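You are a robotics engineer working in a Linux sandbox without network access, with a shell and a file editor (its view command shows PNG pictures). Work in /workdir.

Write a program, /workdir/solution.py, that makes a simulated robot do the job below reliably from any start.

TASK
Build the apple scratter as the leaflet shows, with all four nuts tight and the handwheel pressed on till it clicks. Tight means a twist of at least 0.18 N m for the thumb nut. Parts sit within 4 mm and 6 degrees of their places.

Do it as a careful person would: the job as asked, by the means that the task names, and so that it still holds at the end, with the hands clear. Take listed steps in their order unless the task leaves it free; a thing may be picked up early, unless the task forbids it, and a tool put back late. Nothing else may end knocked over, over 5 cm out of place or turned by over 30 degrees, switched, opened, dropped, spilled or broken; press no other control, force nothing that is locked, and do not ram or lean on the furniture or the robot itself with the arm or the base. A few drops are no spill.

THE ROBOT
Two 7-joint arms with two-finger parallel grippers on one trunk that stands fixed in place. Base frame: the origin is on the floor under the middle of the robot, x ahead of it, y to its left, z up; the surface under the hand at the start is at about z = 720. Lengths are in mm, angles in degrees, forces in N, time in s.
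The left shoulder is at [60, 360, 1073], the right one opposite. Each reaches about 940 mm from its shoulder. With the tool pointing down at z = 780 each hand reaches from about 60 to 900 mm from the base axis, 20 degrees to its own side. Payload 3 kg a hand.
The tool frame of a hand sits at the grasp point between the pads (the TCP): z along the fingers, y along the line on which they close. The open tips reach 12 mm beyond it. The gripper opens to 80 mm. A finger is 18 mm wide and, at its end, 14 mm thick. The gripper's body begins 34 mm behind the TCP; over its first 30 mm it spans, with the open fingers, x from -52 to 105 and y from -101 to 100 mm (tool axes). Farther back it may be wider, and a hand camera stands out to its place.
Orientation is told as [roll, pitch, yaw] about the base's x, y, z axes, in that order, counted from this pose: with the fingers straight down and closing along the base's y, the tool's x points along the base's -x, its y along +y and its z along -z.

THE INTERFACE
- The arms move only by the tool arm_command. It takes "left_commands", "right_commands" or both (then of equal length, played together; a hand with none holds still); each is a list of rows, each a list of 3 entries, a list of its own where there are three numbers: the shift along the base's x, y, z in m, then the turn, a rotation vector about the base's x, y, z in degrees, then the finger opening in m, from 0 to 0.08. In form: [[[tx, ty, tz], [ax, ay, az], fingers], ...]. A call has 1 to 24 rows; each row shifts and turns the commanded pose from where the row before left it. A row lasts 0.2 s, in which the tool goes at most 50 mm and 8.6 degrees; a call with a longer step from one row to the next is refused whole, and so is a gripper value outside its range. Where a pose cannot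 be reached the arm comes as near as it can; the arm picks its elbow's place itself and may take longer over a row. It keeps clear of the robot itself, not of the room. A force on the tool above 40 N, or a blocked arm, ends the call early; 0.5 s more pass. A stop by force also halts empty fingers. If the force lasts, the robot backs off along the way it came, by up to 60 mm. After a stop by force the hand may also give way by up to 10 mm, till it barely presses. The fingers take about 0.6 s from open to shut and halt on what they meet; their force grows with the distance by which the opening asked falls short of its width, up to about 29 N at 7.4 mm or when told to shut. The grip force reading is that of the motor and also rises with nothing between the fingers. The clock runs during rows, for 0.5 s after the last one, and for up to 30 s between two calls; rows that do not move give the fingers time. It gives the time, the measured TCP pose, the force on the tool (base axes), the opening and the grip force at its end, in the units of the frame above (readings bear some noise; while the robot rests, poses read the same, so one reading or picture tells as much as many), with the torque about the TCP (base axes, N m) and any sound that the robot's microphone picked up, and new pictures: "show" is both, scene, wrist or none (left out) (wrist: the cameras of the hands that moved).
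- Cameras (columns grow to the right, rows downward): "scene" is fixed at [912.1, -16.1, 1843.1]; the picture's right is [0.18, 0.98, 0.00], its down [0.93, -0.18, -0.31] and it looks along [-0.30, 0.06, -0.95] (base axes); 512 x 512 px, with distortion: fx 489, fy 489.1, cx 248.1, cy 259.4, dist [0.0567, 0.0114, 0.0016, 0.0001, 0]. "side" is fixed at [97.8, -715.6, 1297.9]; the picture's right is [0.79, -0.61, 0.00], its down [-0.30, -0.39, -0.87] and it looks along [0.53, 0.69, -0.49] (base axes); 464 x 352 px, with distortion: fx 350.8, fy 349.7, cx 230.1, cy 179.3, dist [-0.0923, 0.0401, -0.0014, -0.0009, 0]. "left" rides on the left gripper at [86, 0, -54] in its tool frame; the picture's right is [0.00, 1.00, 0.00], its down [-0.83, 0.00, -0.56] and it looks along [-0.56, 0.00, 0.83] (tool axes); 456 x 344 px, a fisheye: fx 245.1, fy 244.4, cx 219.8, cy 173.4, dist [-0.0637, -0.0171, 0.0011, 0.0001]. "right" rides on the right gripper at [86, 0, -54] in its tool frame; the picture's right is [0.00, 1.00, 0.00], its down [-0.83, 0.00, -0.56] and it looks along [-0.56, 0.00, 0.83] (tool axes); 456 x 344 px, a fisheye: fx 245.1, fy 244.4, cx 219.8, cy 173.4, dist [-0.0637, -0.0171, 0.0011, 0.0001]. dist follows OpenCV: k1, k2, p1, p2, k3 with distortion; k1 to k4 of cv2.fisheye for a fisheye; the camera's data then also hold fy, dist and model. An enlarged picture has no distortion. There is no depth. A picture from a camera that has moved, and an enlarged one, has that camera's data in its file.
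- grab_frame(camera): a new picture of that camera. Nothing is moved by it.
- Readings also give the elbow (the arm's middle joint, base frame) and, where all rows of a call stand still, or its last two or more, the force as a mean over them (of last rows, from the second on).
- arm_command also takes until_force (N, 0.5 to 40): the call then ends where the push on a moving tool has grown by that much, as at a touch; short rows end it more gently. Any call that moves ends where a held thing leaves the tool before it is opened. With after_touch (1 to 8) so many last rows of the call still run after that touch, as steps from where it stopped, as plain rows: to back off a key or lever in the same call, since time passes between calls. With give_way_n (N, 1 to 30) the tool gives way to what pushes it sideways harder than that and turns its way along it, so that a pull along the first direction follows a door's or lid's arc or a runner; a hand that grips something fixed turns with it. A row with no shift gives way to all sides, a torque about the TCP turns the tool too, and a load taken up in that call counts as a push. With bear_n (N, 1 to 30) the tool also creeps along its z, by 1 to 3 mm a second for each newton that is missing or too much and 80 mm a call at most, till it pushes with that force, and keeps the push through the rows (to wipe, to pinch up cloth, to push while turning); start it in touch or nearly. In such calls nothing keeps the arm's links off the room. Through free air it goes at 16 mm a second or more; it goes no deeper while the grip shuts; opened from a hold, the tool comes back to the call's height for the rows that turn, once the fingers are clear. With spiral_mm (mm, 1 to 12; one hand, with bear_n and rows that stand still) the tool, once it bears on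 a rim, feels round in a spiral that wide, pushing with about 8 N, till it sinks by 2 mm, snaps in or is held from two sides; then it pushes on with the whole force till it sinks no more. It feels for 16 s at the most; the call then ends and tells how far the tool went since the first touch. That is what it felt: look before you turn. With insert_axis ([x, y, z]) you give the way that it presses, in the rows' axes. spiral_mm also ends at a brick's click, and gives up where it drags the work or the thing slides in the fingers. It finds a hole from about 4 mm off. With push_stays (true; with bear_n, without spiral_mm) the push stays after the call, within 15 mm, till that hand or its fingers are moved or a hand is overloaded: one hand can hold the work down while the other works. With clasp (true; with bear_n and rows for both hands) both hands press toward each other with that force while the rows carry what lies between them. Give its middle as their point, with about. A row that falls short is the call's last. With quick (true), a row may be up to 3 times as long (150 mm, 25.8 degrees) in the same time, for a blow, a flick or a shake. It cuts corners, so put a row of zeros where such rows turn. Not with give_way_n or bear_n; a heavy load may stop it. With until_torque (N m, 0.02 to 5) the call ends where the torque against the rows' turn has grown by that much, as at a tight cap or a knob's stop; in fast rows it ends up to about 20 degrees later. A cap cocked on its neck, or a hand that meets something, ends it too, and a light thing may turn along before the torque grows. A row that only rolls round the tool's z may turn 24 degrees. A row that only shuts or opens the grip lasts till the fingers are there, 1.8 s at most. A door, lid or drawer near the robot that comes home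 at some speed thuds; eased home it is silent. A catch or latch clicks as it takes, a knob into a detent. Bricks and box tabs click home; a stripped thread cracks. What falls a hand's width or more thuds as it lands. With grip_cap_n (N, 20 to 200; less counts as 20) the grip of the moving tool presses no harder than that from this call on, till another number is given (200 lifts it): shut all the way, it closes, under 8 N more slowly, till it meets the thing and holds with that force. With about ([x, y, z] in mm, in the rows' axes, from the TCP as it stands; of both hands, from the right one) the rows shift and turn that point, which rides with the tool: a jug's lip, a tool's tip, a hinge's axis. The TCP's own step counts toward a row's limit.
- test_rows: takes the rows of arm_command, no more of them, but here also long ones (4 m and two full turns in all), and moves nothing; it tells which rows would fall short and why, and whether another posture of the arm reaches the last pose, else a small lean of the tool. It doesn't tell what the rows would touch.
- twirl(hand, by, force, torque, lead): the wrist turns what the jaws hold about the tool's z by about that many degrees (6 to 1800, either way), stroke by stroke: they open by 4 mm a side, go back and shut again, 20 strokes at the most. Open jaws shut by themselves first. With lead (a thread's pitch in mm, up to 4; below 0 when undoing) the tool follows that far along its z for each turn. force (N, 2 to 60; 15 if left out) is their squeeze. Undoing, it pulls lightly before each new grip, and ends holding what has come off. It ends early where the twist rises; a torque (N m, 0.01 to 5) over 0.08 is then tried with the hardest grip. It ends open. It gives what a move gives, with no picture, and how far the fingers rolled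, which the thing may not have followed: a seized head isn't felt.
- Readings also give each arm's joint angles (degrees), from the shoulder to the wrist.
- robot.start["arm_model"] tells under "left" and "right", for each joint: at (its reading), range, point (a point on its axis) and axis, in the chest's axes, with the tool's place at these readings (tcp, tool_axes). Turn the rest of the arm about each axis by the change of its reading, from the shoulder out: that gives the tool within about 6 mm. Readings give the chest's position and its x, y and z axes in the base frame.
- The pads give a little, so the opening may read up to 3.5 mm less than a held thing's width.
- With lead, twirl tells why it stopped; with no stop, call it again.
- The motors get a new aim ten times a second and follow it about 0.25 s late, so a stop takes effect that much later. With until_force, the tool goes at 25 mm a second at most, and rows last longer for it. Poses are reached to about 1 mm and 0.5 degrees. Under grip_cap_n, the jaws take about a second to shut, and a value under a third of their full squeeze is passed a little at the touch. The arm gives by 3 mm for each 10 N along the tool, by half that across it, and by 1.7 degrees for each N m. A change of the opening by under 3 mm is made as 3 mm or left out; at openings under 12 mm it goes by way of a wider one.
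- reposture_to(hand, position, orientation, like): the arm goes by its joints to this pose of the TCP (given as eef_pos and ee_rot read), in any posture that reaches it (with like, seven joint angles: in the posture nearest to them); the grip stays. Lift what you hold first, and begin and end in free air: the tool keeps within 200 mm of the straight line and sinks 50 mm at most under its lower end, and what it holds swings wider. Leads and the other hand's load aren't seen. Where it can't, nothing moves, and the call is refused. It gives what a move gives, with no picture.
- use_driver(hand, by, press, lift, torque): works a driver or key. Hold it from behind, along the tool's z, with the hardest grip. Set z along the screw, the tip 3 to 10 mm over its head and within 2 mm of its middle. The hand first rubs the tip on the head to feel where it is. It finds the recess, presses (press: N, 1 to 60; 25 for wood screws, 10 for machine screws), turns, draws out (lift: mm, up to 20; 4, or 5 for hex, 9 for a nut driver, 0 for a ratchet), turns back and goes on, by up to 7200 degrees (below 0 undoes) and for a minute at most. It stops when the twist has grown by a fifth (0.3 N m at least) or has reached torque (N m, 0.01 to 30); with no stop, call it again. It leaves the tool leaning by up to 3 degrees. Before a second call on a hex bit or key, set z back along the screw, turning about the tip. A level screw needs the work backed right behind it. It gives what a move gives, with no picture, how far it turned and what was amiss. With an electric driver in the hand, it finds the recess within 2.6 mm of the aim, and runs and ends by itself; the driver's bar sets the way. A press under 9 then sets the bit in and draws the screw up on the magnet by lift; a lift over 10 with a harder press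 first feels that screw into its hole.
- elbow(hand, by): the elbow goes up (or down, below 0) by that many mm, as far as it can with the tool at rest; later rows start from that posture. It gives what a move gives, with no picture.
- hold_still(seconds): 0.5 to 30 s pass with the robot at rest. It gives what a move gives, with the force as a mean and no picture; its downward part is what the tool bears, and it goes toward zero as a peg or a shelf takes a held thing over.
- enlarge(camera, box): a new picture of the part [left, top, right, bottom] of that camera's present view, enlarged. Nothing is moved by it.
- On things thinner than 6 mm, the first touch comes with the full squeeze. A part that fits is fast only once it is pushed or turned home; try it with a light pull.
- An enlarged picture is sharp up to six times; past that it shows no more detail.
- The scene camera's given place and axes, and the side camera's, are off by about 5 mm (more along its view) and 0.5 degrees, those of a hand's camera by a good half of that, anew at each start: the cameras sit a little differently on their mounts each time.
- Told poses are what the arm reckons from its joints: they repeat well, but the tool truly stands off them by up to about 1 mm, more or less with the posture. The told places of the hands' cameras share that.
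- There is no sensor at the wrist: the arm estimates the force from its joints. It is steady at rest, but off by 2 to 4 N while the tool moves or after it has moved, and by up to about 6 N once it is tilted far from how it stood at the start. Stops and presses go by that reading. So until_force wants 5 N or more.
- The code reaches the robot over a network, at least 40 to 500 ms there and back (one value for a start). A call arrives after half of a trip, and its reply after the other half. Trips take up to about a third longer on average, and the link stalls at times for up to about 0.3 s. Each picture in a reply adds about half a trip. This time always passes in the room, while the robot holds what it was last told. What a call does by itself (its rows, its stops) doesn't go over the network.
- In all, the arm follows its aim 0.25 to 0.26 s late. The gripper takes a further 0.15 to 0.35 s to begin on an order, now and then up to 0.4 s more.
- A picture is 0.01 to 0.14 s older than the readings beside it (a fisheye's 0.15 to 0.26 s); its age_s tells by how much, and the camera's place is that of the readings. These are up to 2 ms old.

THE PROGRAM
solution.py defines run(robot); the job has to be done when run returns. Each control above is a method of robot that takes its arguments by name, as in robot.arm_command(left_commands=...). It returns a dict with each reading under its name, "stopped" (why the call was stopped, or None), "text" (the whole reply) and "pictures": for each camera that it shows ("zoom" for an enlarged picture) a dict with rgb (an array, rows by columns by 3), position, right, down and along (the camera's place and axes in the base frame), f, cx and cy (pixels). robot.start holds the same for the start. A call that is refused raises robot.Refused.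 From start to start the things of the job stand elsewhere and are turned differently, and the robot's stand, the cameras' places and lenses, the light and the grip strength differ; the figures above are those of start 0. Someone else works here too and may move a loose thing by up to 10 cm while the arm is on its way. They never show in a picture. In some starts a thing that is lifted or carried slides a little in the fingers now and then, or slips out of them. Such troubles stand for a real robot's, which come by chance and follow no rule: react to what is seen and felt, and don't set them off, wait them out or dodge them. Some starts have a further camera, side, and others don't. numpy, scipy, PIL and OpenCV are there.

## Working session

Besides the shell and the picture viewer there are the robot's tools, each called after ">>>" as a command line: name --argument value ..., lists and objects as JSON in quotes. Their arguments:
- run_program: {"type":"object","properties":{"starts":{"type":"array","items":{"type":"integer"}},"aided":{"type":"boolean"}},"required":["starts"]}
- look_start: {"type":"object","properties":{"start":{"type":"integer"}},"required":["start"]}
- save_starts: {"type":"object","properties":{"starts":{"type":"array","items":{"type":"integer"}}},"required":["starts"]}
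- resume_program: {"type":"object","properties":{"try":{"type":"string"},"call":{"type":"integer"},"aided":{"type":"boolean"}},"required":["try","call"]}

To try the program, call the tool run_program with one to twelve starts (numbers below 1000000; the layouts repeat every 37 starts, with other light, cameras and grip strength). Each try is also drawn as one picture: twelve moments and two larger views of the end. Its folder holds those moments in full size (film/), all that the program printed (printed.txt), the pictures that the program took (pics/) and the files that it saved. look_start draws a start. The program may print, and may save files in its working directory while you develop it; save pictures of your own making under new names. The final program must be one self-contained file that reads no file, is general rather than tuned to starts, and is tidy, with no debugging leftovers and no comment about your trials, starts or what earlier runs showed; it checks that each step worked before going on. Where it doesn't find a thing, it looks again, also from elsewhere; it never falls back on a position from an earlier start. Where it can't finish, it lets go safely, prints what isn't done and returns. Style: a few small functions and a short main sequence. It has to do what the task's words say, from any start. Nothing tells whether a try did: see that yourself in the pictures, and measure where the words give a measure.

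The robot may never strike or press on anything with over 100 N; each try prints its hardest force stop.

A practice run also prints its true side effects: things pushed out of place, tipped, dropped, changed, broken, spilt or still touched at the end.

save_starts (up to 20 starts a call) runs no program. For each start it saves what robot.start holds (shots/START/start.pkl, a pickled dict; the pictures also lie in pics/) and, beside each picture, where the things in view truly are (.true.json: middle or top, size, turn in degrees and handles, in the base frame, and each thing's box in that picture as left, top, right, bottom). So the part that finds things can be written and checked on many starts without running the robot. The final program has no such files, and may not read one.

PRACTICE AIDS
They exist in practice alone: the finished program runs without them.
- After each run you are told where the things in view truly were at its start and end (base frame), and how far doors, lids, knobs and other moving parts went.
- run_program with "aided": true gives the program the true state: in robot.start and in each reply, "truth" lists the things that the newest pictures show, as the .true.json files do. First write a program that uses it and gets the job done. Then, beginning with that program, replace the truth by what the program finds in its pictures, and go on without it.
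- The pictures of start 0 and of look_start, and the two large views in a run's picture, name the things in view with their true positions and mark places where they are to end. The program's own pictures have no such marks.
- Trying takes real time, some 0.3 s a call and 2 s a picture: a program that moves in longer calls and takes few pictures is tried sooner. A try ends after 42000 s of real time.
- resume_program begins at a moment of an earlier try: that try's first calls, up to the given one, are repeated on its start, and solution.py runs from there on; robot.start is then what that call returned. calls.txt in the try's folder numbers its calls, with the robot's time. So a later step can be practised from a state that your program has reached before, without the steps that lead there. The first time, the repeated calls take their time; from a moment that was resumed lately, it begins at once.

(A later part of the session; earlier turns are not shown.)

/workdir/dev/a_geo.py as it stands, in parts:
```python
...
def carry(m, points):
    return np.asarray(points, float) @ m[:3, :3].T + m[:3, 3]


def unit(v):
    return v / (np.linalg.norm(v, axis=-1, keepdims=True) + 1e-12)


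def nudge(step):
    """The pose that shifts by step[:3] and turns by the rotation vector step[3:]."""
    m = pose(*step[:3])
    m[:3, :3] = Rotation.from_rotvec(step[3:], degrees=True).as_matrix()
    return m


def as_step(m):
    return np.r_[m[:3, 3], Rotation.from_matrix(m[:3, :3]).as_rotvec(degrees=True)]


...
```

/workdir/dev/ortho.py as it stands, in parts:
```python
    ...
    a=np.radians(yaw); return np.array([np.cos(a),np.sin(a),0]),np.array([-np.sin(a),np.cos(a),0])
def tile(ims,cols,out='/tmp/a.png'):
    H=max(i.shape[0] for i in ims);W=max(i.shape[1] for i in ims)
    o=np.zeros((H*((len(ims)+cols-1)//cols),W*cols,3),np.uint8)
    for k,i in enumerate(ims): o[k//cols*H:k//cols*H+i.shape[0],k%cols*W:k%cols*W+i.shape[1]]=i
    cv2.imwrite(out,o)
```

```bash
cd /workdir; cat > dev/b_shape.py <<'E'


# ---------------------------------------------------------------- shapes

class Shape:
    """Convex solids, and rows of edge points: place, direction, the normals of both faces, radius of the rounding."""

    def __init__(self, bevel=0.6, spacing=3.0):
        self.bevel, self.spacing = bevel, spacing
        self.hulls, self.rows, self.marks = [], [], []

    def along(self, a, b):
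        n = max(1, round(np.linalg.norm(b - a) / self.spacing))
        return a + np.outer((np.arange(n) + 0.5) / n, b - a)

    @staticmethod
    def edge(points, direction, face_a, face_b, radius):
        columns = [np.broadcast_to(v, points.shape) for v in (points, direction, face_a, face_b)]
        return np.column_stack(columns + [np.full(len(points), radius)])

    def solid(self, corners, edges=True):
        hull = ConvexHull(corners)
        self.hulls.append(hull)
        for i, j in itertools.combinations(range(len(hull.simplices)), 2) if edges else ():
            ends = np.intersect1d(hull.simplices[i], hull.simplices[j])
            a, b = hull.equations[[i, j], :3]
            if len(ends) == 2 and a @ b < 0.9:
                p, q = hull.points[ends]
                self.rows.append(self.edge(self.along(p, q), unit(q - p), a, b, self.bevel))
        return self

    def box(self, x, y, z, mirror='', edges=True):
        corners = np.array(list(itertools.product(x, y, z)), float)
        for sx, sy in itertools.product((1, -1)[:1 + ('x' in mirror)], (1, -1)[:1 + ('y' in mirror)]):
            self.solid(corners * [sx, sy, 1], edges)
        return self

    def ring(self, centre, axis, radius, side=1):
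        """The rim of a round face that looks along axis; with side -1, of a hole in such a face."""
        u = unit(np.cross(axis, EY + 0.3 * EX))
        a = np.linspace(0, 2 * np.pi, max(24, round(2 * np.pi * radius / self.spacing)), endpoint=False)
        out = np.outer(np.cos(a), u) + np.outer(np.sin(a), np.cross(axis, u))
        return self.edge(centre + radius * out, np.cross(axis, out), axis, side * out, self.bevel)

    def rod(self, a, b, radius):
        a, b = np.array(a, float), np.array(b, float)
        axis = unit(b - a)
        rim = self.ring(a, -axis, radius)
        corners = rim[np.linspace(0, len(rim), 12, endpoint=False).astype(int), :3]
        self.solid(np.vstack([corners, corners + b - a]), edges=False)
        self.rows += [rim, self.ring(b, axis, radius)]
        self.marks += [self.edge(self.along(a, b), side * axis, 0, 0, radius) for side in (1, -1)]
        return self

    def holes(self, places, z, radius):
        self.marks += [self.ring(np.array([x, y, z]), EZ, radius, -1) for x, y in places]
        return self

    def done(self):
        """Drops the edge points that lie buried or on a seam, and turns those in a nook outward."""
        planes = [np.unique(h.equations.round(5), axis=0) for h in self.hulls]
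        most = max(map(len, planes))
        self.planes = np.array([np.vstack([p] + [p[:1]] * (most - len(p))) for p in planes], np.float32)
        self.corners = np.vstack([h.points for h in self.hulls])
        self.centre = (self.corners.min(0) + self.corners.max(0)) / 2
        self.size = np.linalg.norm(self.corners - self.centre, axis=1).max()
        rows = np.vstack(self.rows + [np.zeros((0, 13))])
        p, a, b = rows[:, :3], rows[:, 6:9], rows[:, 9:12]
        over_a, over_b, over_both = (self.distance(p + 0.4 * d) < 0 for d in (a - b, b - a, a + b))
        nook = over_both & (over_a ^ over_b)
        a[nook & over_a] *= -1
        b[nook & over_b] *= -1
        rows[nook, 12] = 0
        self.rows = np.vstack([rows[nook | ~(over_a | over_b | over_both)]] + self.marks)
        return self

    def levels(self, points):
        return self.planes[..., :3] @ np.float32(points).T + self.planes[..., 3:]

    def distance(self, points):
        """How far the points lie outside the shape, at least; below zero inside it."""
        return self.levels(points).max(1).min(0)

    def blocks(self, points, eye):
        """Which of the lines from the points to the eye pass through the shape."""
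        way = eye - points
        t = np.clip(((self.centre - points) * way).sum(1) / (way * way).sum(1), 0, 1)
        near = np.linalg.norm(points + t[:, None] * way - self.centre, axis=1) < self.size
        rate = self.planes[..., :3] @ np.float32(way[near]).T + 1e-6
        t = -self.levels(points[near]) / rate
        near[near] = (np.where(rate < 0, t, 0).max(1).clip(0) < np.where(rate > 0, t, 1).min(1).clip(None, 1)).any(0)
        return near
E
cat > dev/d_edge.py <<'E'


# ---------------------------------------------------------------- fitting shapes to pictures

class Item:
    """A thing whose pose is fitted; spread tells how far each of its six freedoms may go from the first guess."""

    def __init__(self, shape, where, spread):
        self.shape, self.pose, self.guess = shape, where.copy(), where.copy()
        self.spread = np.array(spread, float)
        self.match = self.seen = 0.0


class View:
    """A picture with its lens, and the camera's pose corrected by the mount's error."""

    def __init__(self, picture, mount_error=None, gap=None):
        self.lens = {k: v for k, v in picture.items() if k != 'rgb'}
        self.rgb = cv2.GaussianBlur(np.float32(picture['rgb']), (0, 0), 0.7)
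        self.told = np.eye(4)
        self.told[:3] = np.column_stack([picture[k] for k in ('right', 'down', 'along', 'position')])
        self.told[:3, :3] = Rotation.from_matrix(self.told[:3, :3]).as_matrix()
        self.mount_error = mount_error or Item(None, np.eye(4), np.zeros(6))
        self.tool = self.told @ inv(MOUNT)
        self.own = [] if gap is None else [(shape, self.tool @ at) for shape, at in gripper(gap, HAND_OUTLINE)]

    @property
    def pose(self):
        return self.told @ self.mount_error.pose

    def project(self, points):
        x, y, z = np.moveaxis(carry(inv(self.pose), points), -1, 0)
        lens, z_ahead = self.lens, np.maximum(z, 1e-3)
        if lens.get('model') == 'fisheye':
            r = np.hypot(x, y) + 1e-9
            angle = np.minimum(np.arctan2(r, z), 1.4)
            bent = angle * np.polyval(np.r_[lens['dist'][::-1], 1], angle ** 2)
            a, b = bent * x / r, bent * y / r
        else:
            a, b = np.clip(x / z_ahead, -3, 3), np.clip(y / z_ahead, -3, 3)
            if 'dist' in lens:
                k1, k2, p1, p2, k3 = lens['dist']
                r2 = a * a + b * b
                g = 1 + r2 * (k1 + r2 * (k2 + r2 * k3))
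                a, b = a * g + 2 * p1 * a * b + p2 * (r2 + 2 * a * a), b * g + p1 * (r2 + 2 * b * b) + 2 * p2 * a * b
        return np.float32(np.stack([lens['f'] * a + lens['cx'], lens.get('fy', lens['f']) * b + lens['cy']], -1))

    def shows(self, points, margin=3):
        pixels = self.project(points)
        inside = ((pixels > margin) & (pixels < np.array(self.rgb.shape[1::-1]) - 1 - margin)).all(-1)
        ahead = unit(points - self.pose[:3, 3]) @ self.pose[:3, 2]
        return inside & (ahead > 0.55)

    def clear(self, points, bodies):
        """Which points are in the picture with none of the bodies in front of them."""
        good = self.shows(points)
        for shape, where in self.own + list(bodies):
            back = inv(where)
            good[good] = ~shape.blocks(carry(back, points[good]), carry(back, self.pose[:3, 3]))
        return good

    def sample(self, points, image=None):
        """The picture's values at a two-dimensional array of points."""
        pixels = self.project(points)
        return cv2.remap(self.rgb if image is None else image, pixels[..., 0], pixels[..., 1], cv2.INTER_LINEAR,
                         borderMode=cv2.BORDER_REPLICATE)


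def outline(view, item, bodies):
    """The item's edge points that the view shows, their directions and the directions across them."""
    rows = item.shape.rows
    p, t, a, b, radius = rows[:, :3], rows[:, 3:6], rows[:, 6:9], rows[:, 9:12], rows[:, 12:]
    sight = unit(carry(inv(item.pose), view.pose[:3, 3]) - p)
    across = np.cross(t, sight)
    steep = np.linalg.norm(across, axis=1) > 0.25
    across = unit(across) * np.where((across * (a + b)).sum(1) < 0, -1, 1)[:, None]
    facing = np.sort([(a * sight).sum(1), (b * sight).sum(1)], axis=0)
    crease = facing[0] > 0
    out = np.where(crease[:, None], unit(a + b), across)
    p = p + radius * (out - a - b)
    keep = steep & ((facing[1] > 0.05) & ~(crease & (facing[0] < 0.12)) | ~a.any(1))
    keep[keep] = view.clear(carry(item.pose, (p + (0.25 + 0.6 * item.shape.bevel) * out)[keep]), bodies)
    turn = item.pose[:3, :3].T
    return carry(item.pose, p[keep]), t[keep] @ turn, across[keep] @ turn


class Edges:
    """The edges that a picture shows across each point of an item's outline, within reach."""

    def __init__(self, view, item, bodies, reach):
        self.view, self.item = view, item
        self.points, along, self.across = outline(view, item, bodies)
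        self.count = len(self.points)
        if not self.count:
            return
        self.pixel = np.median(np.linalg.norm(self.points - view.pose[:3, 3], axis=1)) / view.lens['f']
        self.pixel = max(self.pixel, 0.2)
        self.step = 0.6 * self.pixel
        half = int(reach / self.step) + 6
        self.offsets = np.arange(-half, half + 1) * self.step
        line = self.points[:, None] + self.offsets[:, None] * self.across[:, None]
        colour = sum(view.sample(line + k * self.pixel * along[:, None]) for k in (-1.5, 0, 1.5)) / 3
        slope = cv2.Sobel(cv2.GaussianBlur(colour, (7, 1), 1.0), cv2.CV_32F, 1, 0, ksize=1)
        slope = np.sqrt((slope ** 2).sum(2) + 3 * slope.var(2) * 3)
        left, mid, right = slope[:, :-2], slope[:, 1:-1], slope[:, 2:]
        contrast = (mid / (cv2.blur(colour.mean(2), (9, 1))[:, 1:-1] + 30)) ** 2
        self.strength = np.where((mid > left) & (mid >= right), contrast / (contrast + 0.05 ** 2), 0)
        self.strength[:, :2] = self.strength[:, -2:] = 0
        shift = 0.5 * (right - left) / np.maximum(2 * mid - left - right, 1e-6)
        self.places = self.offsets[1:-1] + shift.clip(-0.5, 0.5) * self.step

    def rates(self, frame):
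        """How fast each point moves across its edge as the given frame is nudged."""
        p, m = carry(inv(frame), self.points), self.across @ frame[:3, :3]
        return np.c_[m, np.radians(np.cross(p, m))]

    def nearest(self, offsets, width):
        """For each point the best edge near the given offset, and how good it is."""
        worth = self.strength * np.exp(-0.5 * ((self.places - offsets[:, None]) / width) ** 2)
        best = worth.argmax(1), 
        index = np.arange(self.count), best[0]
        return self.places[index], worth[index]

    def agreement(self, steps, width):
        """How well the outline would lie on edges after each of these steps of the item."""
        reach = int(2.5 * width / self.step) + 1
        soft = np.max([np.roll(self.strength, k, 1) * np.exp(-0.5 * (k * self.step / width) ** 2)
                       for k in range(-reach, reach + 1)], axis=0)
        soft -= soft.mean(1, keepdims=True)
        soft[:, [0, -1]] = 0
        some = np.arange(0, self.count, 1 + self.count // 250)
        index = np.float32(self.rates(self.item.pose)[some] / self.step) @ np.float32(steps.T) + soft.shape[1] / 2
        index = index.astype(np.int32).clip(0, soft.shape[1] - 1)
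        return np.take_along_axis(soft[some], index, 1).mean(0) * self.count


def gather(views, items, others, reach):
    bodies = [(i.shape, i.pose) for i in items] + list(others)
    found = (Edges(view, item, bodies, reach) for view in views for item in items)
    return [e for e in found if e.count]


def search(views, item, others, ranges, grain=0.7):
    """Moves the item to the best pose on a grid that spans ranges (mm and degrees) around it."""
    arm = np.r_[1, 1, 1, [np.radians(item.shape.size)] * 3]
    axes = [np.linspace(-r, r, 1 + 2 * int(np.ceil(r * k / grain))) for r, k in zip(ranges, arm)]
    steps = np.stack(np.meshgrid(*axes), -1).reshape(-1, 6)
    sets = gather(views, [item], others, np.linalg.norm(ranges * arm) + 1)
    if sets:
        score = sum(e.agreement(steps, max(0.7 * grain, e.pixel)) for e in sets)
        item.pose = item.pose @ nudge(steps[score.argmax()])


def refine(views, items, others=(), mounts=(), rounds=(1.0, 0.5)):
    """Fits the items' poses, and the given mounts' errors, so that the outlines lie on the pictures' edges."""
    unknown = list(items) + list(mounts)
    sets = []
    for width in rounds:
        sets = gather(views, items, others, 3 * width + 0.5)
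        rates = [np.hstack([e.rates(u.pose) if u is e.item else
                            -e.rates(e.view.pose) if u is e.view.mount_error else np.zeros((e.count, 6))
                            for u in unknown]) for e in sets]
        firm = np.concatenate([1 / (u.spread + 1e-3) ** 2 for u in unknown])
        home = np.concatenate([as_step(inv(u.pose) @ u.guess) for u in unknown])
        step = np.zeros(len(firm))
        for narrow in (1, 1, 0.8, 0.7, 0.6, 0.6):
            matrix, vector = np.diag(firm), firm * home
            for e, rate in zip(sets, rates):
                place, worth = e.nearest(rate @ step, max(width * narrow, 0.9 * e.pixel))
                weighted = rate.T * worth / (0.5 + 1.5 * e.pixel) ** 2
                matrix, vector = matrix + weighted @ rate, vector + weighted @ place
            step = np.linalg.solve(matrix, vector)
        for u, part in zip(unknown, step.reshape(-1, 6)):
            u.pose = u.pose @ nudge(part)
    for item in items:
        worth = [e.nearest(rate @ step, max(0.4, e.pixel))[1] for e, rate in zip(sets, rates) if e.item is item]
        item.seen = sum(map(len, worth)) / len(item.shape.rows)
        item.match = np.concatenate(worth).mean() if worth else 0.0
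E
cat > dev/c_parts.py <<'E'


# ---------------------------------------------------------------- the parts

RODS = [(x, y) for x in (60, -60) for y in (80, -80)]
DIM = dict(plate=14, pocket=4, px=44.5, py=64.5, rod=4, rodtop=161, bevel_base=0.8,
           notch=12, notchz=78, g0=33.5, g1=42.5, gx=-5, gz=42, hole=5, bevel=0.6,
           bushx=10.5, bushy=11.5, slot=5.5, slotz=9, bevel_bush=0.5,
           bshoulder=60, btop=49, blen=53.5,
           dr=26, d0=-45, d1=45, s0=-78, s1=110, sr=5, c0=80, c1=88, cr=9,
           hplate=8, fx0=47, fy0=36, fx1=67, fy1=38, fw=4, htop=62,
           nr=14, nz=9, nr0=10, nhole=4,
           wr=55, wri=47, wz=10, hubr=11, hubz=28, bore=5, hr=45, hz=60, hrad=8,
           wall=3, floor=3)


def make(d):
    class D: pass
    k = D(); k.__dict__.update(d)
    S = {}
    s = Shape(k.bevel_base, 4).box((-82, 82), (-105, 105), (0, k.plate - k.pocket))
    s.box((k.px, 82), (-105, 105), (k.plate - k.pocket, k.plate), 'x').box((-k.px, k.px), (k.py, 105), (k.plate - k.pocket, k.plate), 'y')
    for x, y in RODS:
        s.rod((x, y, k.plate), (x, y, k.rodtop), k.rod)
    S['base'] = s.done()
    s = Shape(k.bevel).box((-10, 10), (-95, 95), (0, k.gz)).box((-10, 10), (-k.g0, k.g0), (k.gz, k.notchz))
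    s.box((-10, 10), (k.notch, k.g0), (k.notchz, 100), 'y').box((k.gx, 10), (k.g0, k.g1), (k.gz, 100), 'y').box((-10, 10), (k.g1, 95), (k.gz, 100), 'y')
    S['cheek'] = s.holes([(0, 80), (0, -80)], 100, k.hole).done()
    S['rail'] = Shape(k.bevel).box((-10, 10), (-95, 95), (0, 22)).holes([(0, 80), (0, -80)], 22, k.hole).done()
    s = Shape(k.bevel_bush, 1.2).box((-k.bushx, k.bushx), (-k.bushy, k.bushy), (0, k.slotz)).box((-k.bushx, k.bushx), (k.slot, k.bushy), (k.slotz, 26), 'y')
    S['bush'] = s.box((k.bushx, 13), (-16, 16), (0, k.slotz), 'x').box((k.bushx, 13), (k.slot, 16), (k.slotz, 26), 'xy').done()
    S['board'] = Shape(k.bevel, 2.5).box((-k.blen, k.blen), (-4, 4), (0, k.bshoulder)).box((-k.btop, k.btop), (-4, 4), (k.bshoulder, 80)).done()
    s = Shape(k.bevel, 2.5).rod((k.d0, 0, 0), (k.d1, 0, 0), k.dr).rod((k.s0, 0, 0), (k.d0, 0, 0), k.sr).rod((k.d1, 0, 0), (k.c0, 0, 0), k.sr)
    S['drum'] = s.rod((k.c0, 0, 0), (k.c1, 0, 0), k.cr).rod((k.c1, 0, 0), (k.s1, 0, 0), k.sr).done()
    s = Shape(k.bevel, 4).box((-71, 71), (-95, 95), (0, k.hplate)).holes(RODS, k.hplate, k.hole)
    for sg in (1, -1):
        s.solid([(x * a, sg * (y - w), z) for a in (1, -1) for w in (0, k.fw) for x, y, z in ((k.fx0, k.fy0, k.hplate), (k.fx1, k.fy1, k.htop))])
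        s.solid([(sg * (x - w), a * (y - k.fw), z) for a in (1, -1) for w in (0, k.fw) for x, y, z in ((k.fx0, k.fy0, k.hplate), (k.fx1, k.fy1, k.htop))])
    S['hopper'] = s.done()
    S['nut'] = Shape(k.bevel, 1.5).rod((0, 0, 0), (0, 0, k.nz), k.nr0).rod((0, 0, k.nz), (0, 0, 22), k.nr).holes([(0, 0)], 22, k.nhole).done()
    s = Shape(k.bevel, 2).rod((0, 0, 0), (0, 0, k.wz), k.wr).holes([(0, 0)], k.wz, k.wri).rod((0, 0, k.wz), (0, 0, k.hubz), k.hubr).holes([(0, 0)], k.hubz, k.bore)
    S['wheel'] = s.rod((k.hr, 0, k.wz), (k.hr, 0, k.hz), k.hrad).done()
    s = Shape(1.0).box((-42.5, 42.5), (-62.5, 62.5), (0, k.floor))
    S['dish'] = s.box((42.5 - k.wall, 42.5), (-62.5, 62.5), (k.floor, 30), 'x').box((k.wall - 42.5, 42.5 - k.wall), (62.5 - k.wall, 62.5), (k.floor, 30), 'y').done()
    return S


SHAPES = make(DIM)


def hand_shapes(grow):
    finger = Shape().box((-9 - grow, 9 + grow), (-grow, 13.5 + grow), (-10, 10 + grow), edges=False)
    finger.solid([(x, y, z) for x in (-11 - grow, 11 + grow) for z, ys in ((-10, (8 - grow, 14 + grow)), (-26, (9 - grow, 25 + grow)), (-36, (9 - grow, 25 + grow))) for y in ys], False)
    body = Shape().solid([(a * (x + grow), y, z) for a in (1, -1) for y in (-101, 101) for x, z in ((17, -35 + grow), (23, -60), (30, -125))], False)
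    return finger.done(), body.done()


HAND_OUTLINE = hand_shapes(3.0)


def gripper(gap, shapes):
    finger, body = shapes
    return [(finger, pose(y=gap / 2)), (finger, pose(y=-gap / 2, yaw=180)), (body, np.eye(4))]
E
cat > dev/dv.py <<'E'
import glob,pickle,json,sys,time,os
for _f in sorted(glob.glob('/workdir/dev/[a-w]_*.py')): exec(compile(open(_f).read(),_f,'exec'))
np.set_printoptions(suppress=True,precision=2,linewidth=200)
def load(f):
    if f.endswith('.pkl'): return pickle.load(open(f,'rb'))
    p={k:(np.array(v) if isinstance(v,list) else v) for k,v in json.load(open(f[:-4]+'.json')).items()}
    p['rgb']=cv2.imread(f)[:,:,::-1]; return p
def tile(ims,cols,out='/tmp/a.png'):
    H=max(i.shape[0] for i in ims);W=max(i.shape[1] for i in ims)
    o=np.zeros((H*((len(ims)+cols-1)//cols),W*cols,3),np.uint8)
    for k,i in enumerate(ims): o[k//cols*H:k//cols*H+i.shape[0],k%cols*W:k%cols*W+i.shape[1]]=i
    cv2.imwrite(out,o)
def draw(view,items,others=(),scale=1,label='',gamma=0.75):
    im=(255*(view.rgb[:,:,::-1]/255)**gamma).astype(np.uint8).copy()
    if scale!=1: im=cv2.resize(im,None,fx=scale,fy=scale,interpolation=cv2.INTER_CUBIC)
    for e in gather([view],items,others,2):
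        w=e.nearest(np.zeros(e.count),max(0.4,e.pixel))[1]
        for q,k in zip((view.project(e.points)+.5)*scale-.5,w):
            cv2.circle(im,(int(q[0]*16),int(q[1]*16)),14,(255,255,0) if k>.4 else (255,0,255),-1,cv2.LINE_AA,4)
    cv2.putText(im,label,(3,14),0,.45,(0,255,255))
    return im
def ortho(view,frame,half,size=540,grid=10,label='',gamma=0.7):
    s=size/(2*half); u=(np.arange(size)+.5)/s-half
    U,V=np.meshgrid(u,-u)
    im=view.sample(carry(frame,np.dstack([U,V,0*U])))[:,:,::-1]
    im=np.clip(255*(im/255.)**gamma,0,255).astype(np.uint8).copy()
    for g in np.arange(-(half//grid)*grid,half+1,grid):
        for g2 in np.arange(-(half//grid)*grid,half+1,grid):
            cv2.circle(im,(int((g+half)*s),int((g2+half)*s)),1,(255,255,0) if g and g2 else (255,0,255),-1)
        if g%(2*grid)==0:
            cv2.putText(im,'%d'%g,(int((g+half)*s)-8,size-3),0,.35,(0,255,255)); cv2.putText(im,'%d'%g,(0,int((half-g)*s)+3),0,.35,(0,255,255))
    cv2.putText(im,label,(30,14),0,.5,(0,0,255))
    return im
def show(m): return '(%.1f %.1f %.1f | %.2f %.2f %.2f)'%(*m[:3,3],*Rotation.from_matrix(m[:3,:3]).as_euler('xyz',degrees=True))
E
cat > /tmp/f1.py <<'E'
exec(open('/workdir/dev/dv.py').read())
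R='/workdir/runs/004_start1/'
M={h:Item(None,np.eye(4),[3,3,3,.4,.4,.4]) for h in HANDS}
hand=dict(base='right',dish='left',cheek='left',board='left',drum='left',rail='right',bush='right',bush2='right',hop='right',nut='right',wheel='right')
V={n:[View(load(R+f'{n}_{k}.pkl'),M[h],80) for k in range(4)] for n,h in hand.items()}
fl=[5,5,0,0,0,3]
I=dict(base=Item(SHAPES['base'],pose(550,1,720,yaw=-78),fl),rail=Item(SHAPES['rail'],pose(546,-150,720,yaw=-90),fl),rail2=Item(SHAPES['rail'],pose(628,-227,720,yaw=-94),fl),
 hop=Item(SHAPES['hopper'],pose(525,-425,720,yaw=89),fl),bush=Item(SHAPES['bush'],pose(355,-71,720,yaw=-122),fl),bush2=Item(SHAPES['bush'],pose(486,-286,720,yaw=-120),fl),
 cheek=Item(SHAPES['cheek'],pose(555,154,720,yaw=-93),fl),cheek2=Item(SHAPES['cheek'],pose(575,206,720,yaw=92),fl),dish=Item(SHAPES['dish'],pose(655,433,720,yaw=-121),fl),
 board=Item(SHAPES['board'],pose(550,300,728),fl),board2=Item(SHAPES['board'],pose(550,260,728),fl))
t=time.time()
vr=V['base']+V['rail']+V['hop']; ir=[I[k] for k in('base','rail','rail2','hop')]
vl=V['cheek']+V['dish']+V['board']; il=[I[k] for k in('cheek','cheek2','dish','board','board2')]
for vs,its,h in((vr,ir,'right'),(vl,il,'left')):
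    sp=[i.spread for i in its]
    for i in its: i.spread=np.array([.4,.4,0,0,0,.3])
    refine(vs,its,[],[M[h]],rounds=(5,4,3,2))
    for i,s in zip(its,sp): i.spread=s
    refine(vs,its,[],[M[h]],rounds=(1.5,1,.5))
    print(h,as_step(M[h].pose),time.time()-t)
for k,i in I.items(): print(k,show(i.pose),round(i.match,2),round(i.seen,2))
pickle.dump({h:M[h].pose for h in HANDS},open('/tmp/M.pkl','wb'))
tile([draw(V[n][k],list(I.values()),scale=1.2) for n,k in(('base',1),('hop',1),('hop',2),('cheek',3),('dish',1),('board',3))],3)
E
python3 /tmp/f1.py
```

```text
right [ 3.54 -0.98  3.09 -0.03 -0.01 -0.21] 1.1363186836242676
left [ 1.24 -0.27  0.27 -0.04  0.01 -0.34] 2.3052847385406494
base (549.8 -0.2 720.0 | 0.00 -0.00 -77.80) 0.5 4.15
rail (545.2 -150.9 720.0 | 0.00 -0.00 -89.85) 0.87 4.53
rail2 (627.2 -227.5 720.0 | -0.00 -0.00 -94.02) 0.86 3.77
hop (524.4 -425.7 720.0 | 0.00 0.00 88.62) 0.62 2.66
bush (355.0 -71.0 720.0 | 0.00 0.00 -122.00) 0.0 0.0
bush2 (486.0 -286.0 720.0 | 0.00 0.00 -120.00) 0.0 0.0
cheek (555.2 154.2 720.0 | 0.00 -0.00 -92.91) 0.8 1.59
cheek2 (575.7 206.7 720.0 | -0.00 0.00 92.03) 0.75 2.49
dish (654.8 434.0 720.0 | -0.00 0.00 -120.65) 0.52 3.88
board (550.5 300.8 728.0 | -0.00 0.00 0.05) 0.64 3.57
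board2 (550.6 260.8 728.0 | -0.00 0.00 0.05) 0.71 4.09
```

View /tmp/a.png

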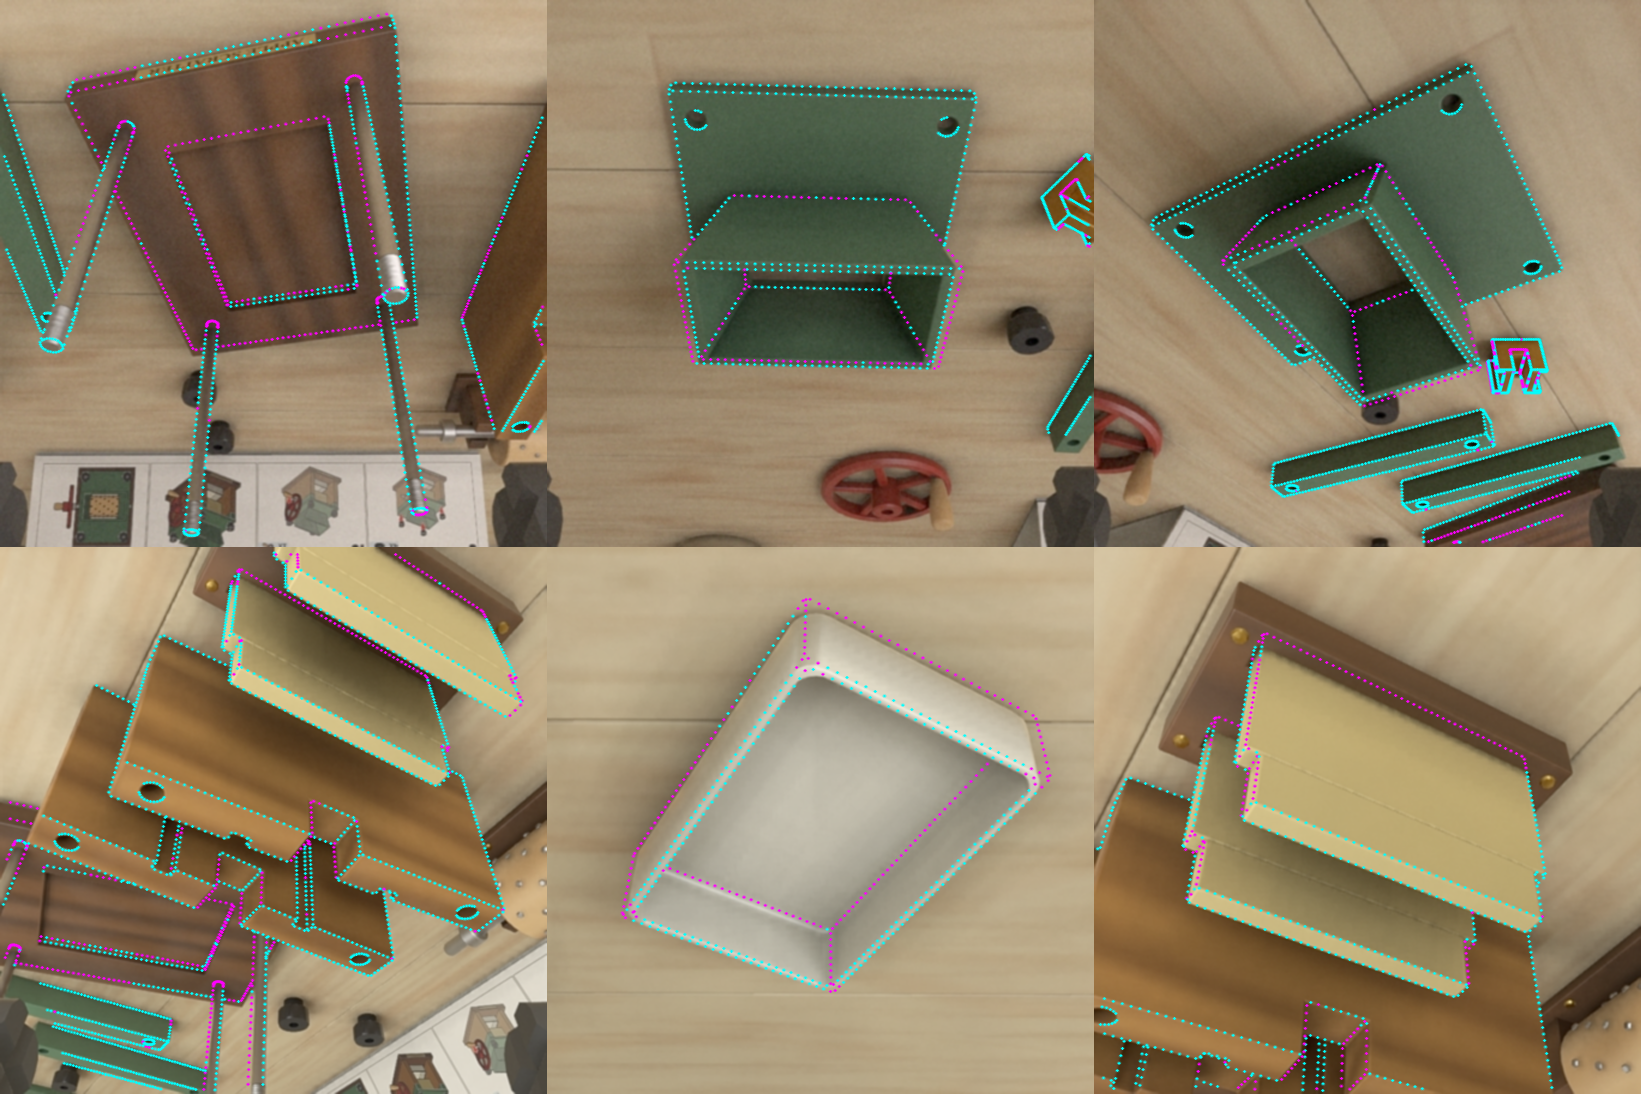

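```bash
cd /workdir; cat > /tmp/f2.py <<'E'
exec(open('/workdir/dev/dv.py').read())
R='/workdir/runs/004_start1/'
M={h:Item(None,m,[3,3,3,.4,.4,.4]) for h,m in pickle.load(open('/tmp/M.pkl','rb')).items()}
hand=dict(base='right',dish='left',cheek='left',board='left',drum='left',rail='right',bush='right',bush2='right',hop='right',nut='right',wheel='right')
V={n:[View(load(R+f'{n}_{k}.pkl'),M[h],80) for k in range(4)] for n,h in hand.items()}
def ray(v,u,w): 
    d=v.pose[:3,:3]@[(u-v.lens['cx'])/v.lens['f'],(w-v.lens['cy'])/v.lens['f'],1]; return v.pose[:3,3],unit(d)
def tri(obs):
    A=0;b=0
    for v,u,w in obs:
        o,d=ray(v,u/.9,w/.9); Pm=np.eye(3)-np.outer(d,d); A=A+Pm; b=b+Pm@o
    return np.linalg.solve(A,b)
W=V['wheel']
hub=tri([(W[0],257,344),(W[1],206,331),(W[2],75,288),(W[3],333,281)]); print('hub',hub)
hd=tri([(W[0],329,283),(W[1],316,336),(W[2],185,371),(W[3],351,239)]); print('handle',hd,np.linalg.norm((hd-hub)[:2]))
a=np.degrees(np.arctan2(*(hd-hub)[1::-1])); print(a)
ims=[ortho(W[1],pose(*hub[:2],730,yaw=a),70,grid=5),ortho(W[1],pose(*hub[:2],750,roll=90,yaw=-90),70,grid=5,label='origin z=750'),
ortho(V['drum'][0],pose(741,209,758,yaw=-90),105,grid=5),ortho(V['drum'][2],pose(741,135,758,yaw=-90),30,grid=5,label='origin x=74'),
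ortho(V['bush'][0],pose(354.5,-71.5,746,yaw=-122),20,grid=2),ortho(V['nut'][3],pose(720.3,-58,742,yaw=-161),20,grid=2)]
tile(ims,3)
E
python3 /tmp/f2.py
```

```text
hub [ 812.85 -365.94  747.75]
handle [ 786.96 -324.25  770.77] 49.07266267252836
121.84698168965919
```

View /tmp/a.png

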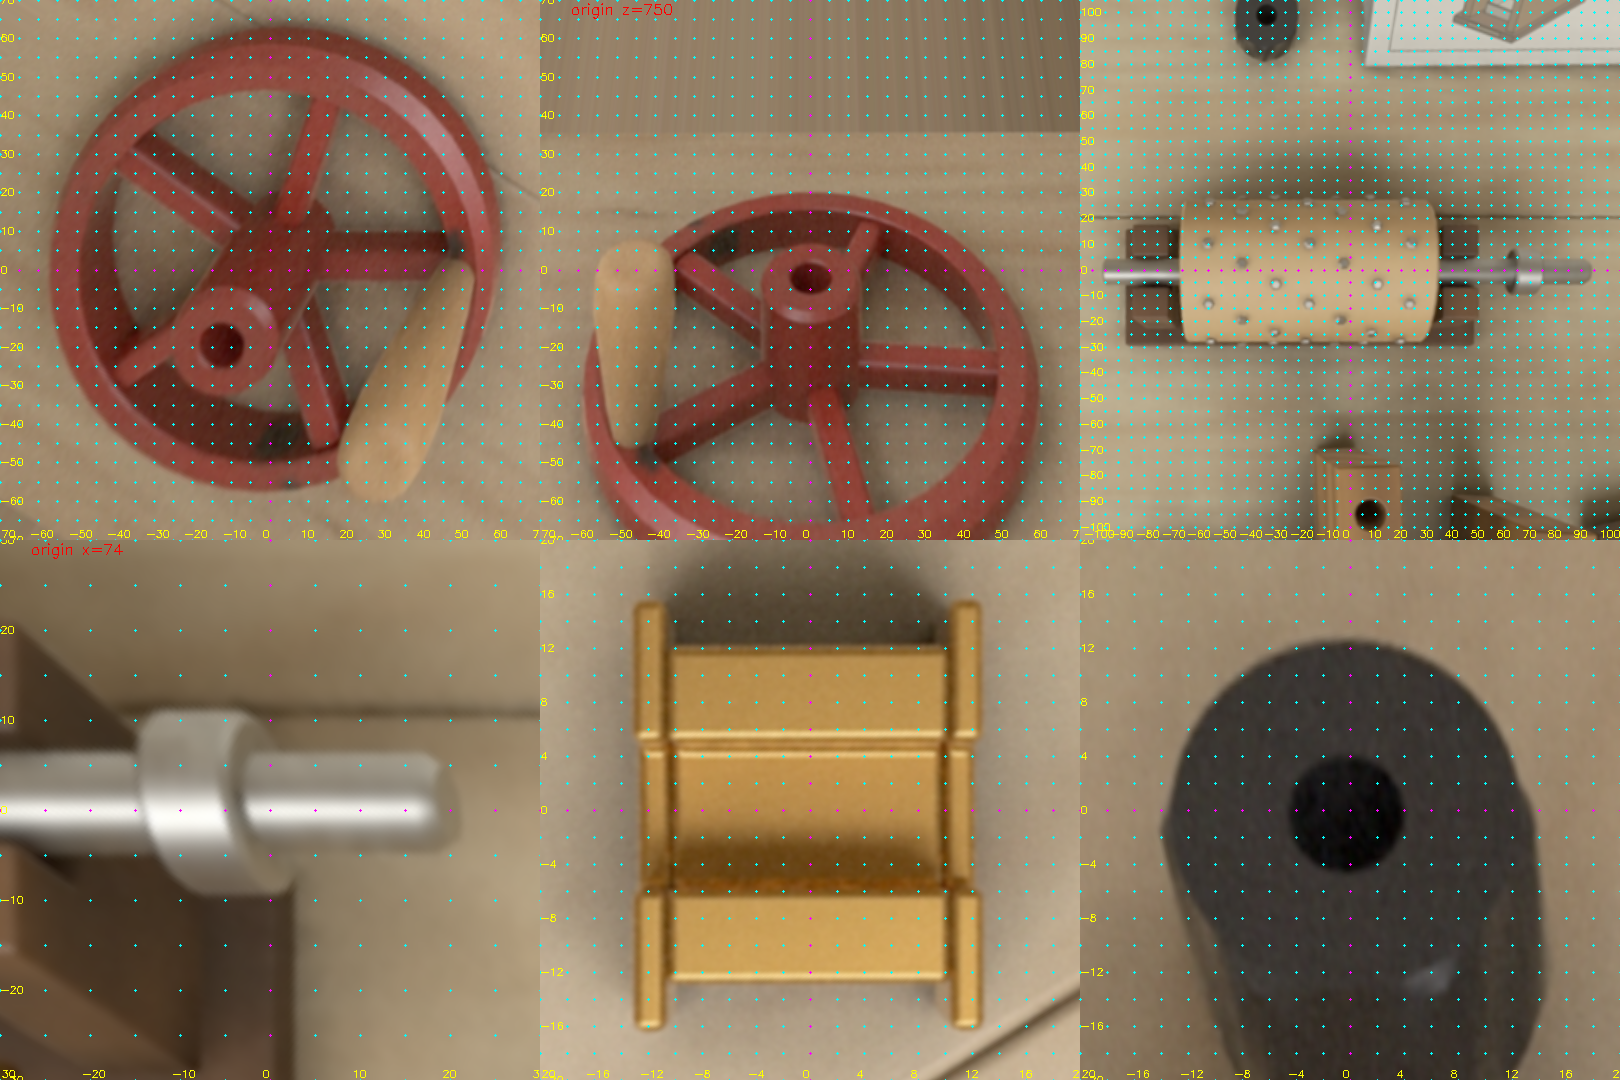

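```bash
cd /workdir; cat > /tmp/f3.py <<'E'
exec(open('/workdir/dev/dv.py').read())
R='/workdir/runs/004_start1/'
M={h:Item(None,m,[3,3,3,.4,.4,.4]) for h,m in pickle.load(open('/tmp/M.pkl','rb')).items()}
hand=dict(base='right',dish='left',cheek='left',board='left',drum='left',rail='right',bush='right',bush2='right',hop='right',nut='right',wheel='right')
V={n:[View(load(R+f'{n}_{k}.pkl'),M[h],80) for k in range(4)] for n,h in hand.items()}
D=dict(DIM); D.update(d0=-46,d1=46,s0=-79,s1=109,c0=78,c1=86,wr=58,wri=47,hubr=12.5,hr=49,hz=52,nr=13,fx1=65,btop=47.5,bushy=12,slot=5.6,plate=15)
P=dict(base=pose(549.8,-.2,720,yaw=-77.8),rail=pose(545.2,-150.9,720,yaw=-89.85),hop=pose(524.4,-425.7,720,yaw=88.6),bush=pose(354.5,-71.7,720,yaw=-122),bush2=pose(485.5,-286.7,720,yaw=-120),
 cheek=pose(575.7,206.7,720,yaw=92),dish=pose(654.8,434,720,yaw=-120.6),board=pose(550.5,300.8,728),drum=pose(741.5,224.5,758,yaw=-90),nut=pose(720.3,-58,720),wheel=pose(812.8,-366,720,yaw=122))
K=dict(hop='hopper',bush2='bush')
PAR=dict(base='plate pocket px py rod rodtop bevel_base',rail='hole bevel',cheek='notch notchz g0 g1 gx gz hole bevel',bush='bushx bushy slot slotz bevel_bush',bush2='bushx bushy slot slotz bevel_bush',board='bshoulder btop blen',
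 drum='dr d0 d1 s0 s1 sr c0 c1 cr',hop='hplate fx0 fy0 fx1 fy1 fw htop hole',nut='nr nz nr0 nhole',wheel='wr wri wz hubr hubz bore hr hz hrad',dish='wall floor')
src=open('/workdir/dev/c_parts.py').read()
import re
def one(kind,d):
    done=Shape.done
    return make(d)[kind]
def shifts(n,d):
    kind=K.get(n,n); sh=make(d)[kind]
    its=[Item(sh,P[n],[2,2,2 if n=='drum' else 0,0,0,0 if n=='nut' else 2])]
    return its
def score(n,d,cams):
    sh=make(d)[K.get(n,n)]; tot=0;cnt=0
    for v,c in zip(V[n],cams):
        for e in gather([v],[Item(sh,c,np.zeros(6))],[],1.5):
            tot+=(e.nearest(np.zeros(e.count),max(.35,.8*e.pixel))[1]-0.15).sum()
    return tot
for n in sys.argv[1:]:
  for rep in range(2):
    it=shifts(n,D)[0]; refine(V[n],[it],rounds=(1.5,1,.5)); P[n]=it.pose
    cams=[]
    for v in V[n]:
        j=Item(it.shape,it.pose,[.3,.3,.3,.05,.05,.05]); refine([v],[j],rounds=(.7,.5)); cams.append(j.pose)
    out=[]
    for k in PAR[n].split():
        g=np.arange(-3,3.1,.5) if rep==0 else np.arange(-.6,.61,.2)
        if 'bevel' in k: g=g/4
        vals=[v for v in D[k]+g if v>0.05 or 'bevel' not in k]
        sc=[score(n,{**D,k:v},cams) for v in vals]; D[k]=round(float(vals[int(np.argmax(sc))]),2); out.append(f'{k}={D[k]}({max(sc)-np.median(sc):.0f})')
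    print(n,show(P[n]),round(it.match,2),' '.join(out),flush=True)
  print('   per view',[as_step(inv(it.pose)@c)[:3].round(2).tolist() for c in cams])
E
(timeout 560 python3 /tmp/f3.py base rail cheek bush bush2 board > /tmp/o1 2>&1 &) ; OMP_NUM_THREADS=1 timeout 560 python3 /tmp/f3.py drum hop nut wheel dish; sleep 20; cat /tmp/o1
```

```text
drum (741.6 225.5 758.0 | -0.00 -0.00 -90.00) 0.46 dr=27.0(138) d0=-46.0(49) d1=45.5(72) s0=-78.0(27) s1=110.0(10) sr=5.0(106) c0=80.5(24) c1=89.0(19) cr=9.0(35)
drum (741.7 225.6 757.8 | -0.00 -0.00 -89.99) 0.59 dr=27.2(42) d0=-46.0(3) d1=45.5(17) s0=-77.8(3) s1=109.6(2) sr=4.8(30) c0=80.5(3) c1=89.6(15) cr=9.0(10)
   per view [[-0.41, -0.01, -0.03], [0.17, 0.0, -0.01], [-0.01, 0.0, 0.05], [0.02, -0.04, -0.02]]
hop (524.4 -425.8 720.0 | 0.00 -0.00 88.57) 0.57 hplate=7.5(242) fx0=44.5(35) fy0=36.5(41) fx1=63.5(52) fy1=38.0(107) fw=5.0(150) htop=62.0(185) hole=5.0(109)
hop (524.2 -425.7 720.0 | 0.00 -0.00 88.56) 0.7 hplate=7.7(21) fx0=45.1(3) fy0=36.5(9) fx1=63.5(16) fy1=38.2(16) fw=5.2(16) htop=62.0(18) hole=4.8(16)
   per view [[0.06, 0.29, 0.08], [-0.22, 0.02, 0.09], [0.13, 0.05, 0.23], [-0.08, -0.23, 0.05]]
nut (720.8 -57.6 720.0 | 0.00 -0.00 -0.00) 0.63 nr=13.5(128) nz=9.0(25) nr0=9.5(22) nhole=4.0(30)
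nut (720.6 -57.6 720.0 | 0.00 -0.00 0.00) 0.71 nr=13.3(34) nz=8.8(4) nr0=9.3(10) nhole=4.2(13)
   per view [[-0.25, 0.23, -0.02], [0.13, -0.08, 0.07], [-0.06, 0.1, -0.0], [-0.05, -0.08, -0.01]]
wheel (812.9 -365.7 720.0 | -0.00 0.00 123.08) 0.46 wr=58.0(261) wri=50.0(68) wz=10.0(293) hubr=13.0(44) hubz=27.5(59) bore=5.5(28) hr=49.5(20) hz=52.0(12) hrad=8.0(44)
wheel (812.8 -365.8 720.0 | -0.00 0.00 122.90) 0.52 wr=58.0(78) wri=50.2(9) wz=9.8(39) hubr=13.0(31) hubz=27.3(9) bore=5.9(5) hr=49.9(5) hz=52.0(2) hrad=8.0(17)
   per view [[0.23, 0.01, -0.18], [-0.13, 0.19, -0.0], [-0.31, -0.01, -0.02], [0.01, -0.04, -0.03]]
base (549.8 -0.2 720.0 | 0.00 -0.00 -77.78) 0.53 plate=18.0(213) pocket=3.0(51) px=44.0(103) py=64.0(77) rod=4.0(585) rodtop=160.5(83) bevel_base=0.05(35)
base (549.8 -0.3 720.0 | 0.00 -0.00 -77.79) 0.63 plate=18.4(71) pocket=3.6(30) px=43.8(36) py=64.0(21) rod=3.8(82) rodtop=159.9(17) bevel_base=0.05(5)
   per view [[-0.21, -0.37, 0.44], [0.1, 0.49, 0.56], [-0.67, 0.19, 0.77], [0.54, 0.16, 0.41]]
rail (545.3 -151.0 720.0 | 0.00 -0.00 -89.85) 0.85 hole=4.5(98) bevel=0.72(16)
rail (545.4 -151.0 720.0 | 0.00 -0.00 -89.85) 0.88 hole=4.5(21) bevel=0.72(1)
   per view [[-0.09, -0.19, 0.01], [0.08, 0.11, 0.07], [-0.04, -0.02, 0.04], [0.07, 0.04, 0.01]]
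cheek (575.8 206.7 720.0 | -0.00 0.00 92.06) 0.69 notch=13.0(60) notchz=78.5(12) g0=33.5(28) g1=42.5(35) gx=-5.5(21) gz=41.5(6) hole=4.5(107) bevel=0.59(11)
cheek (575.7 206.7 720.0 | -0.00 0.00 92.06) 0.73 notch=13.0(8) notchz=78.7(1) g0=33.5(4) g1=42.5(10) gx=-5.5(5) gz=41.5(3) hole=4.5(17) bevel=0.49(1)
   per view [[0.24, 0.21, 0.09], [-0.19, -0.1, 0.12], [-0.07, -0.07, 0.12], [-0.05, 0.05, -0.1]]
Traceback (most recent call last):
  File "/tmp/f3.py", line 38, in <module>
    sc=[score(n,{**D,k:v},cams) for v in vals]; D[k]=round(float(vals[int(np.argmax(sc))]),2); out.append(f'{k}={D[k]}({max(sc)-np.median(sc):.0f})')
        ~~~~~^^^^^^^^^^^^^^^^^^
  File "/tmp/f3.py", line 22, in score
    sh=make(d)[K.get(n,n)]; tot=0;cnt=0
       ~~~~^^^
  File "/workdir/dev/c_parts.py", line 31, in make
    S['bush'] = s.box((k.bushx, 13), (-16, 16), (0, k.slotz), 'x').box((k.bushx, 13), (k.slot, 16), (k.slotz, 26), 'xy').done()
                ~~~~~^^^^^^^^^^^^^^^^^^^^^^^^^^^^^^^^^^^^^^^^^^^^^
  File "/workdir/dev/b_shape.py", line 35, in box
    self.solid(corners * [sx, sy, 1], edges)
    ~~~~~~~~~~^^^^^^^^^^^^^^^^^^^^^^^^^^^^^^
  File "/workdir/dev/b_shape.py", line 22, in solid
    hull = ConvexHull(corners)
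  File "scipy/spatial/_qhull.pyx", line 2492, in scipy.spatial._qhull.ConvexHull.__init__
  File "scipy/spatial/_qhull.pyx", line 356, in scipy.spatial._qhull._Qhull.__init__
scipy.spatial._qhull.QhullError: QH6013 qhull input error: input is less than 3-dimensional since all points have the same x coordinate   13

While executing:  | qhull i Qt
Options selected for Qhull 2020.2.r 2020/08/31:
  run-id 826500957  incidence  Qtriangulate  _pre-merge  _zero-centrum
  _max-width 32  Error-roundoff 2.2e-14  _one-merge 1.6e-13
  _near-inside 7.8e-13  Visible-distance 4.4e-14  U-max-coplanar 4.4e-14
  Width-outside 8.9e-14  _wide-facet 2.7e-13  _maxoutside 1.8e-13
Traceback (most recent call last):
  File "/tmp/f3.py", line 38, in <module>
    sc=[score(n,{**D,k:v},cams) for v in vals]; D[k]=round(float(vals[int(np.argmax(sc))]),2); out.append(f'{k}={D[k]}({max(sc)-np.median(sc):.0f})')
        ~~~~~^^^^^^^^^^^^^^^^^^
  File "/tmp/f3.py", line 22, in score
    sh=make(d)[K.get(n,n)]; tot=0;cnt=0
       ~~~~^^^
  File "/workdir/dev/c_parts.py", line 44, in make
    S['dish'] = s.box((42.5 - k.wall, 42.5), (-62.5, 62.5), (k.floor, 30), 'x').box((k.wall - 42.5, 42.5 - k.wall), (62.5 - k.wall, 62.5), (k.floor, 30), 'y').done()
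                ~~~~~^^^^^^^^^^^^^^^^^^^^^^^^^^^^^^^^^^^^^^^^^^^^^^^^^^^^^^^^^^
  File "/workdir/dev/b_shape.py", line 35, in box
    self.solid(corners * [sx, sy, 1], edges)
    ~~~~~~~~~~^^^^^^^^^^^^^^^^^^^^^^^^^^^^^^
  File "/workdir/dev/b_shape.py", line 22, in solid
    hull = ConvexHull(corners)
  File "scipy/spatial/_qhull.pyx", line 2492, in scipy.spatial._qhull.ConvexHull.__init__
  File "scipy/spatial/_qhull.pyx", line 356, in scipy.spatial._qhull._Qhull.__init__
scipy.spatial._qhull.QhullError: QH6013 qhull input error: input is less than 3-dimensional since all points have the same x coordinate 42.5

While executing:  | qhull i Qt
Options selected for Qhull 2020.2.r 2020/08/31:
  run-id 826753062  incidence  Qtriangulate  _pre-merge  _zero-centrum
  _max-width 1.2e+02  Error-roundoff 8.7e-14  _one-merge 6.1e-13
  _near-inside 3e-12  Visible-distance 1.7e-13  U-max-coplanar 1.7e-13
  Width-outside 3.5e-13  _wide-facet 1e-12  _maxoutside 6.9e-13
```

```bash
cd /workdir; sed -i "s/vals=\[v for v in D\[k\]+g if v>0.05 or 'bevel' not in k\]/vals=[v for v in D[k]+g if (v>0.05 or k not in('wall','floor','bevel','bevel_bush')) and not (k=='bushx' and v>12.5)]/" /tmp/f3.py
sed -i "s/^def score(n,d,cams):/def score(n,d,cams):/" /tmp/f3.py
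(OMP_NUM_THREADS=1 timeout 560 python3 /tmp/f3.py bush bush2 > /tmp/o1 2>&1 &) ; OMP_NUM_THREADS=1 timeout 560 python3 /tmp/f3.py board dish; sleep 45; cat /tmp/o1
```

```text
board (550.4 300.7 728.0 | -0.00 -0.00 0.10) 0.57 bshoulder=59.0(12) btop=48.5(50) blen=53.5(77)
board (550.5 300.7 728.0 | -0.00 -0.00 0.04) 0.63 bshoulder=59.2(2) btop=48.5(11) blen=53.5(22)
   per view [[-0.07, 0.13, 0.01], [0.07, -0.15, 0.03], [-0.1, 0.03, 0.04], [0.14, -0.05, 0.0]]
dish (654.9 433.9 720.0 | -0.00 0.00 -120.66) 0.49 wall=0.5(301) floor=3.0(15)
dish (654.9 433.9 720.0 | -0.00 0.00 -120.64) 0.49 wall=0.3(87) floor=3.6(8)
   per view [[-0.01, -0.52, 0.2], [0.15, 0.2, -0.04], [-0.09, 0.21, 0.24], [0.17, 0.12, -0.27]]
bush (354.9 -71.2 720.0 | -0.00 0.00 -121.92) 0.71 bushx=10.5(94) bushy=12.0(118) slot=5.6(92) slotz=12.0(9) bevel_bush=0.75(19)
bush (355.0 -71.3 720.0 | -0.00 0.00 -121.82) 0.72 bushx=10.5(27) bushy=12.0(18) slot=5.6(22) slotz=12.2(7) bevel_bush=0.8(2)
   per view [[0.3, -0.17, 0.02], [0.02, 0.07, 0.03], [-0.04, -0.54, 0.02], [-0.02, 0.29, 0.15]]
bush2 (485.1 -286.4 720.0 | 0.00 -0.00 -119.75) 0.73 bushx=10.5(99) bushy=12.0(111) slot=5.6(87) slotz=14.2(36) bevel_bush=0.8(28)
bush2 (485.1 -286.4 720.0 | 0.00 -0.00 -119.74) 0.76 bushx=10.5(23) bushy=12.2(21) slot=5.4(35) slotz=14.2(9) bevel_bush=0.85(1)
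   per view [[0.04, -0.09, 0.01], [0.02, 0.12, 0.04], [-0.08, -0.24, 0.02], [0.02, 0.38, 0.28]]
```

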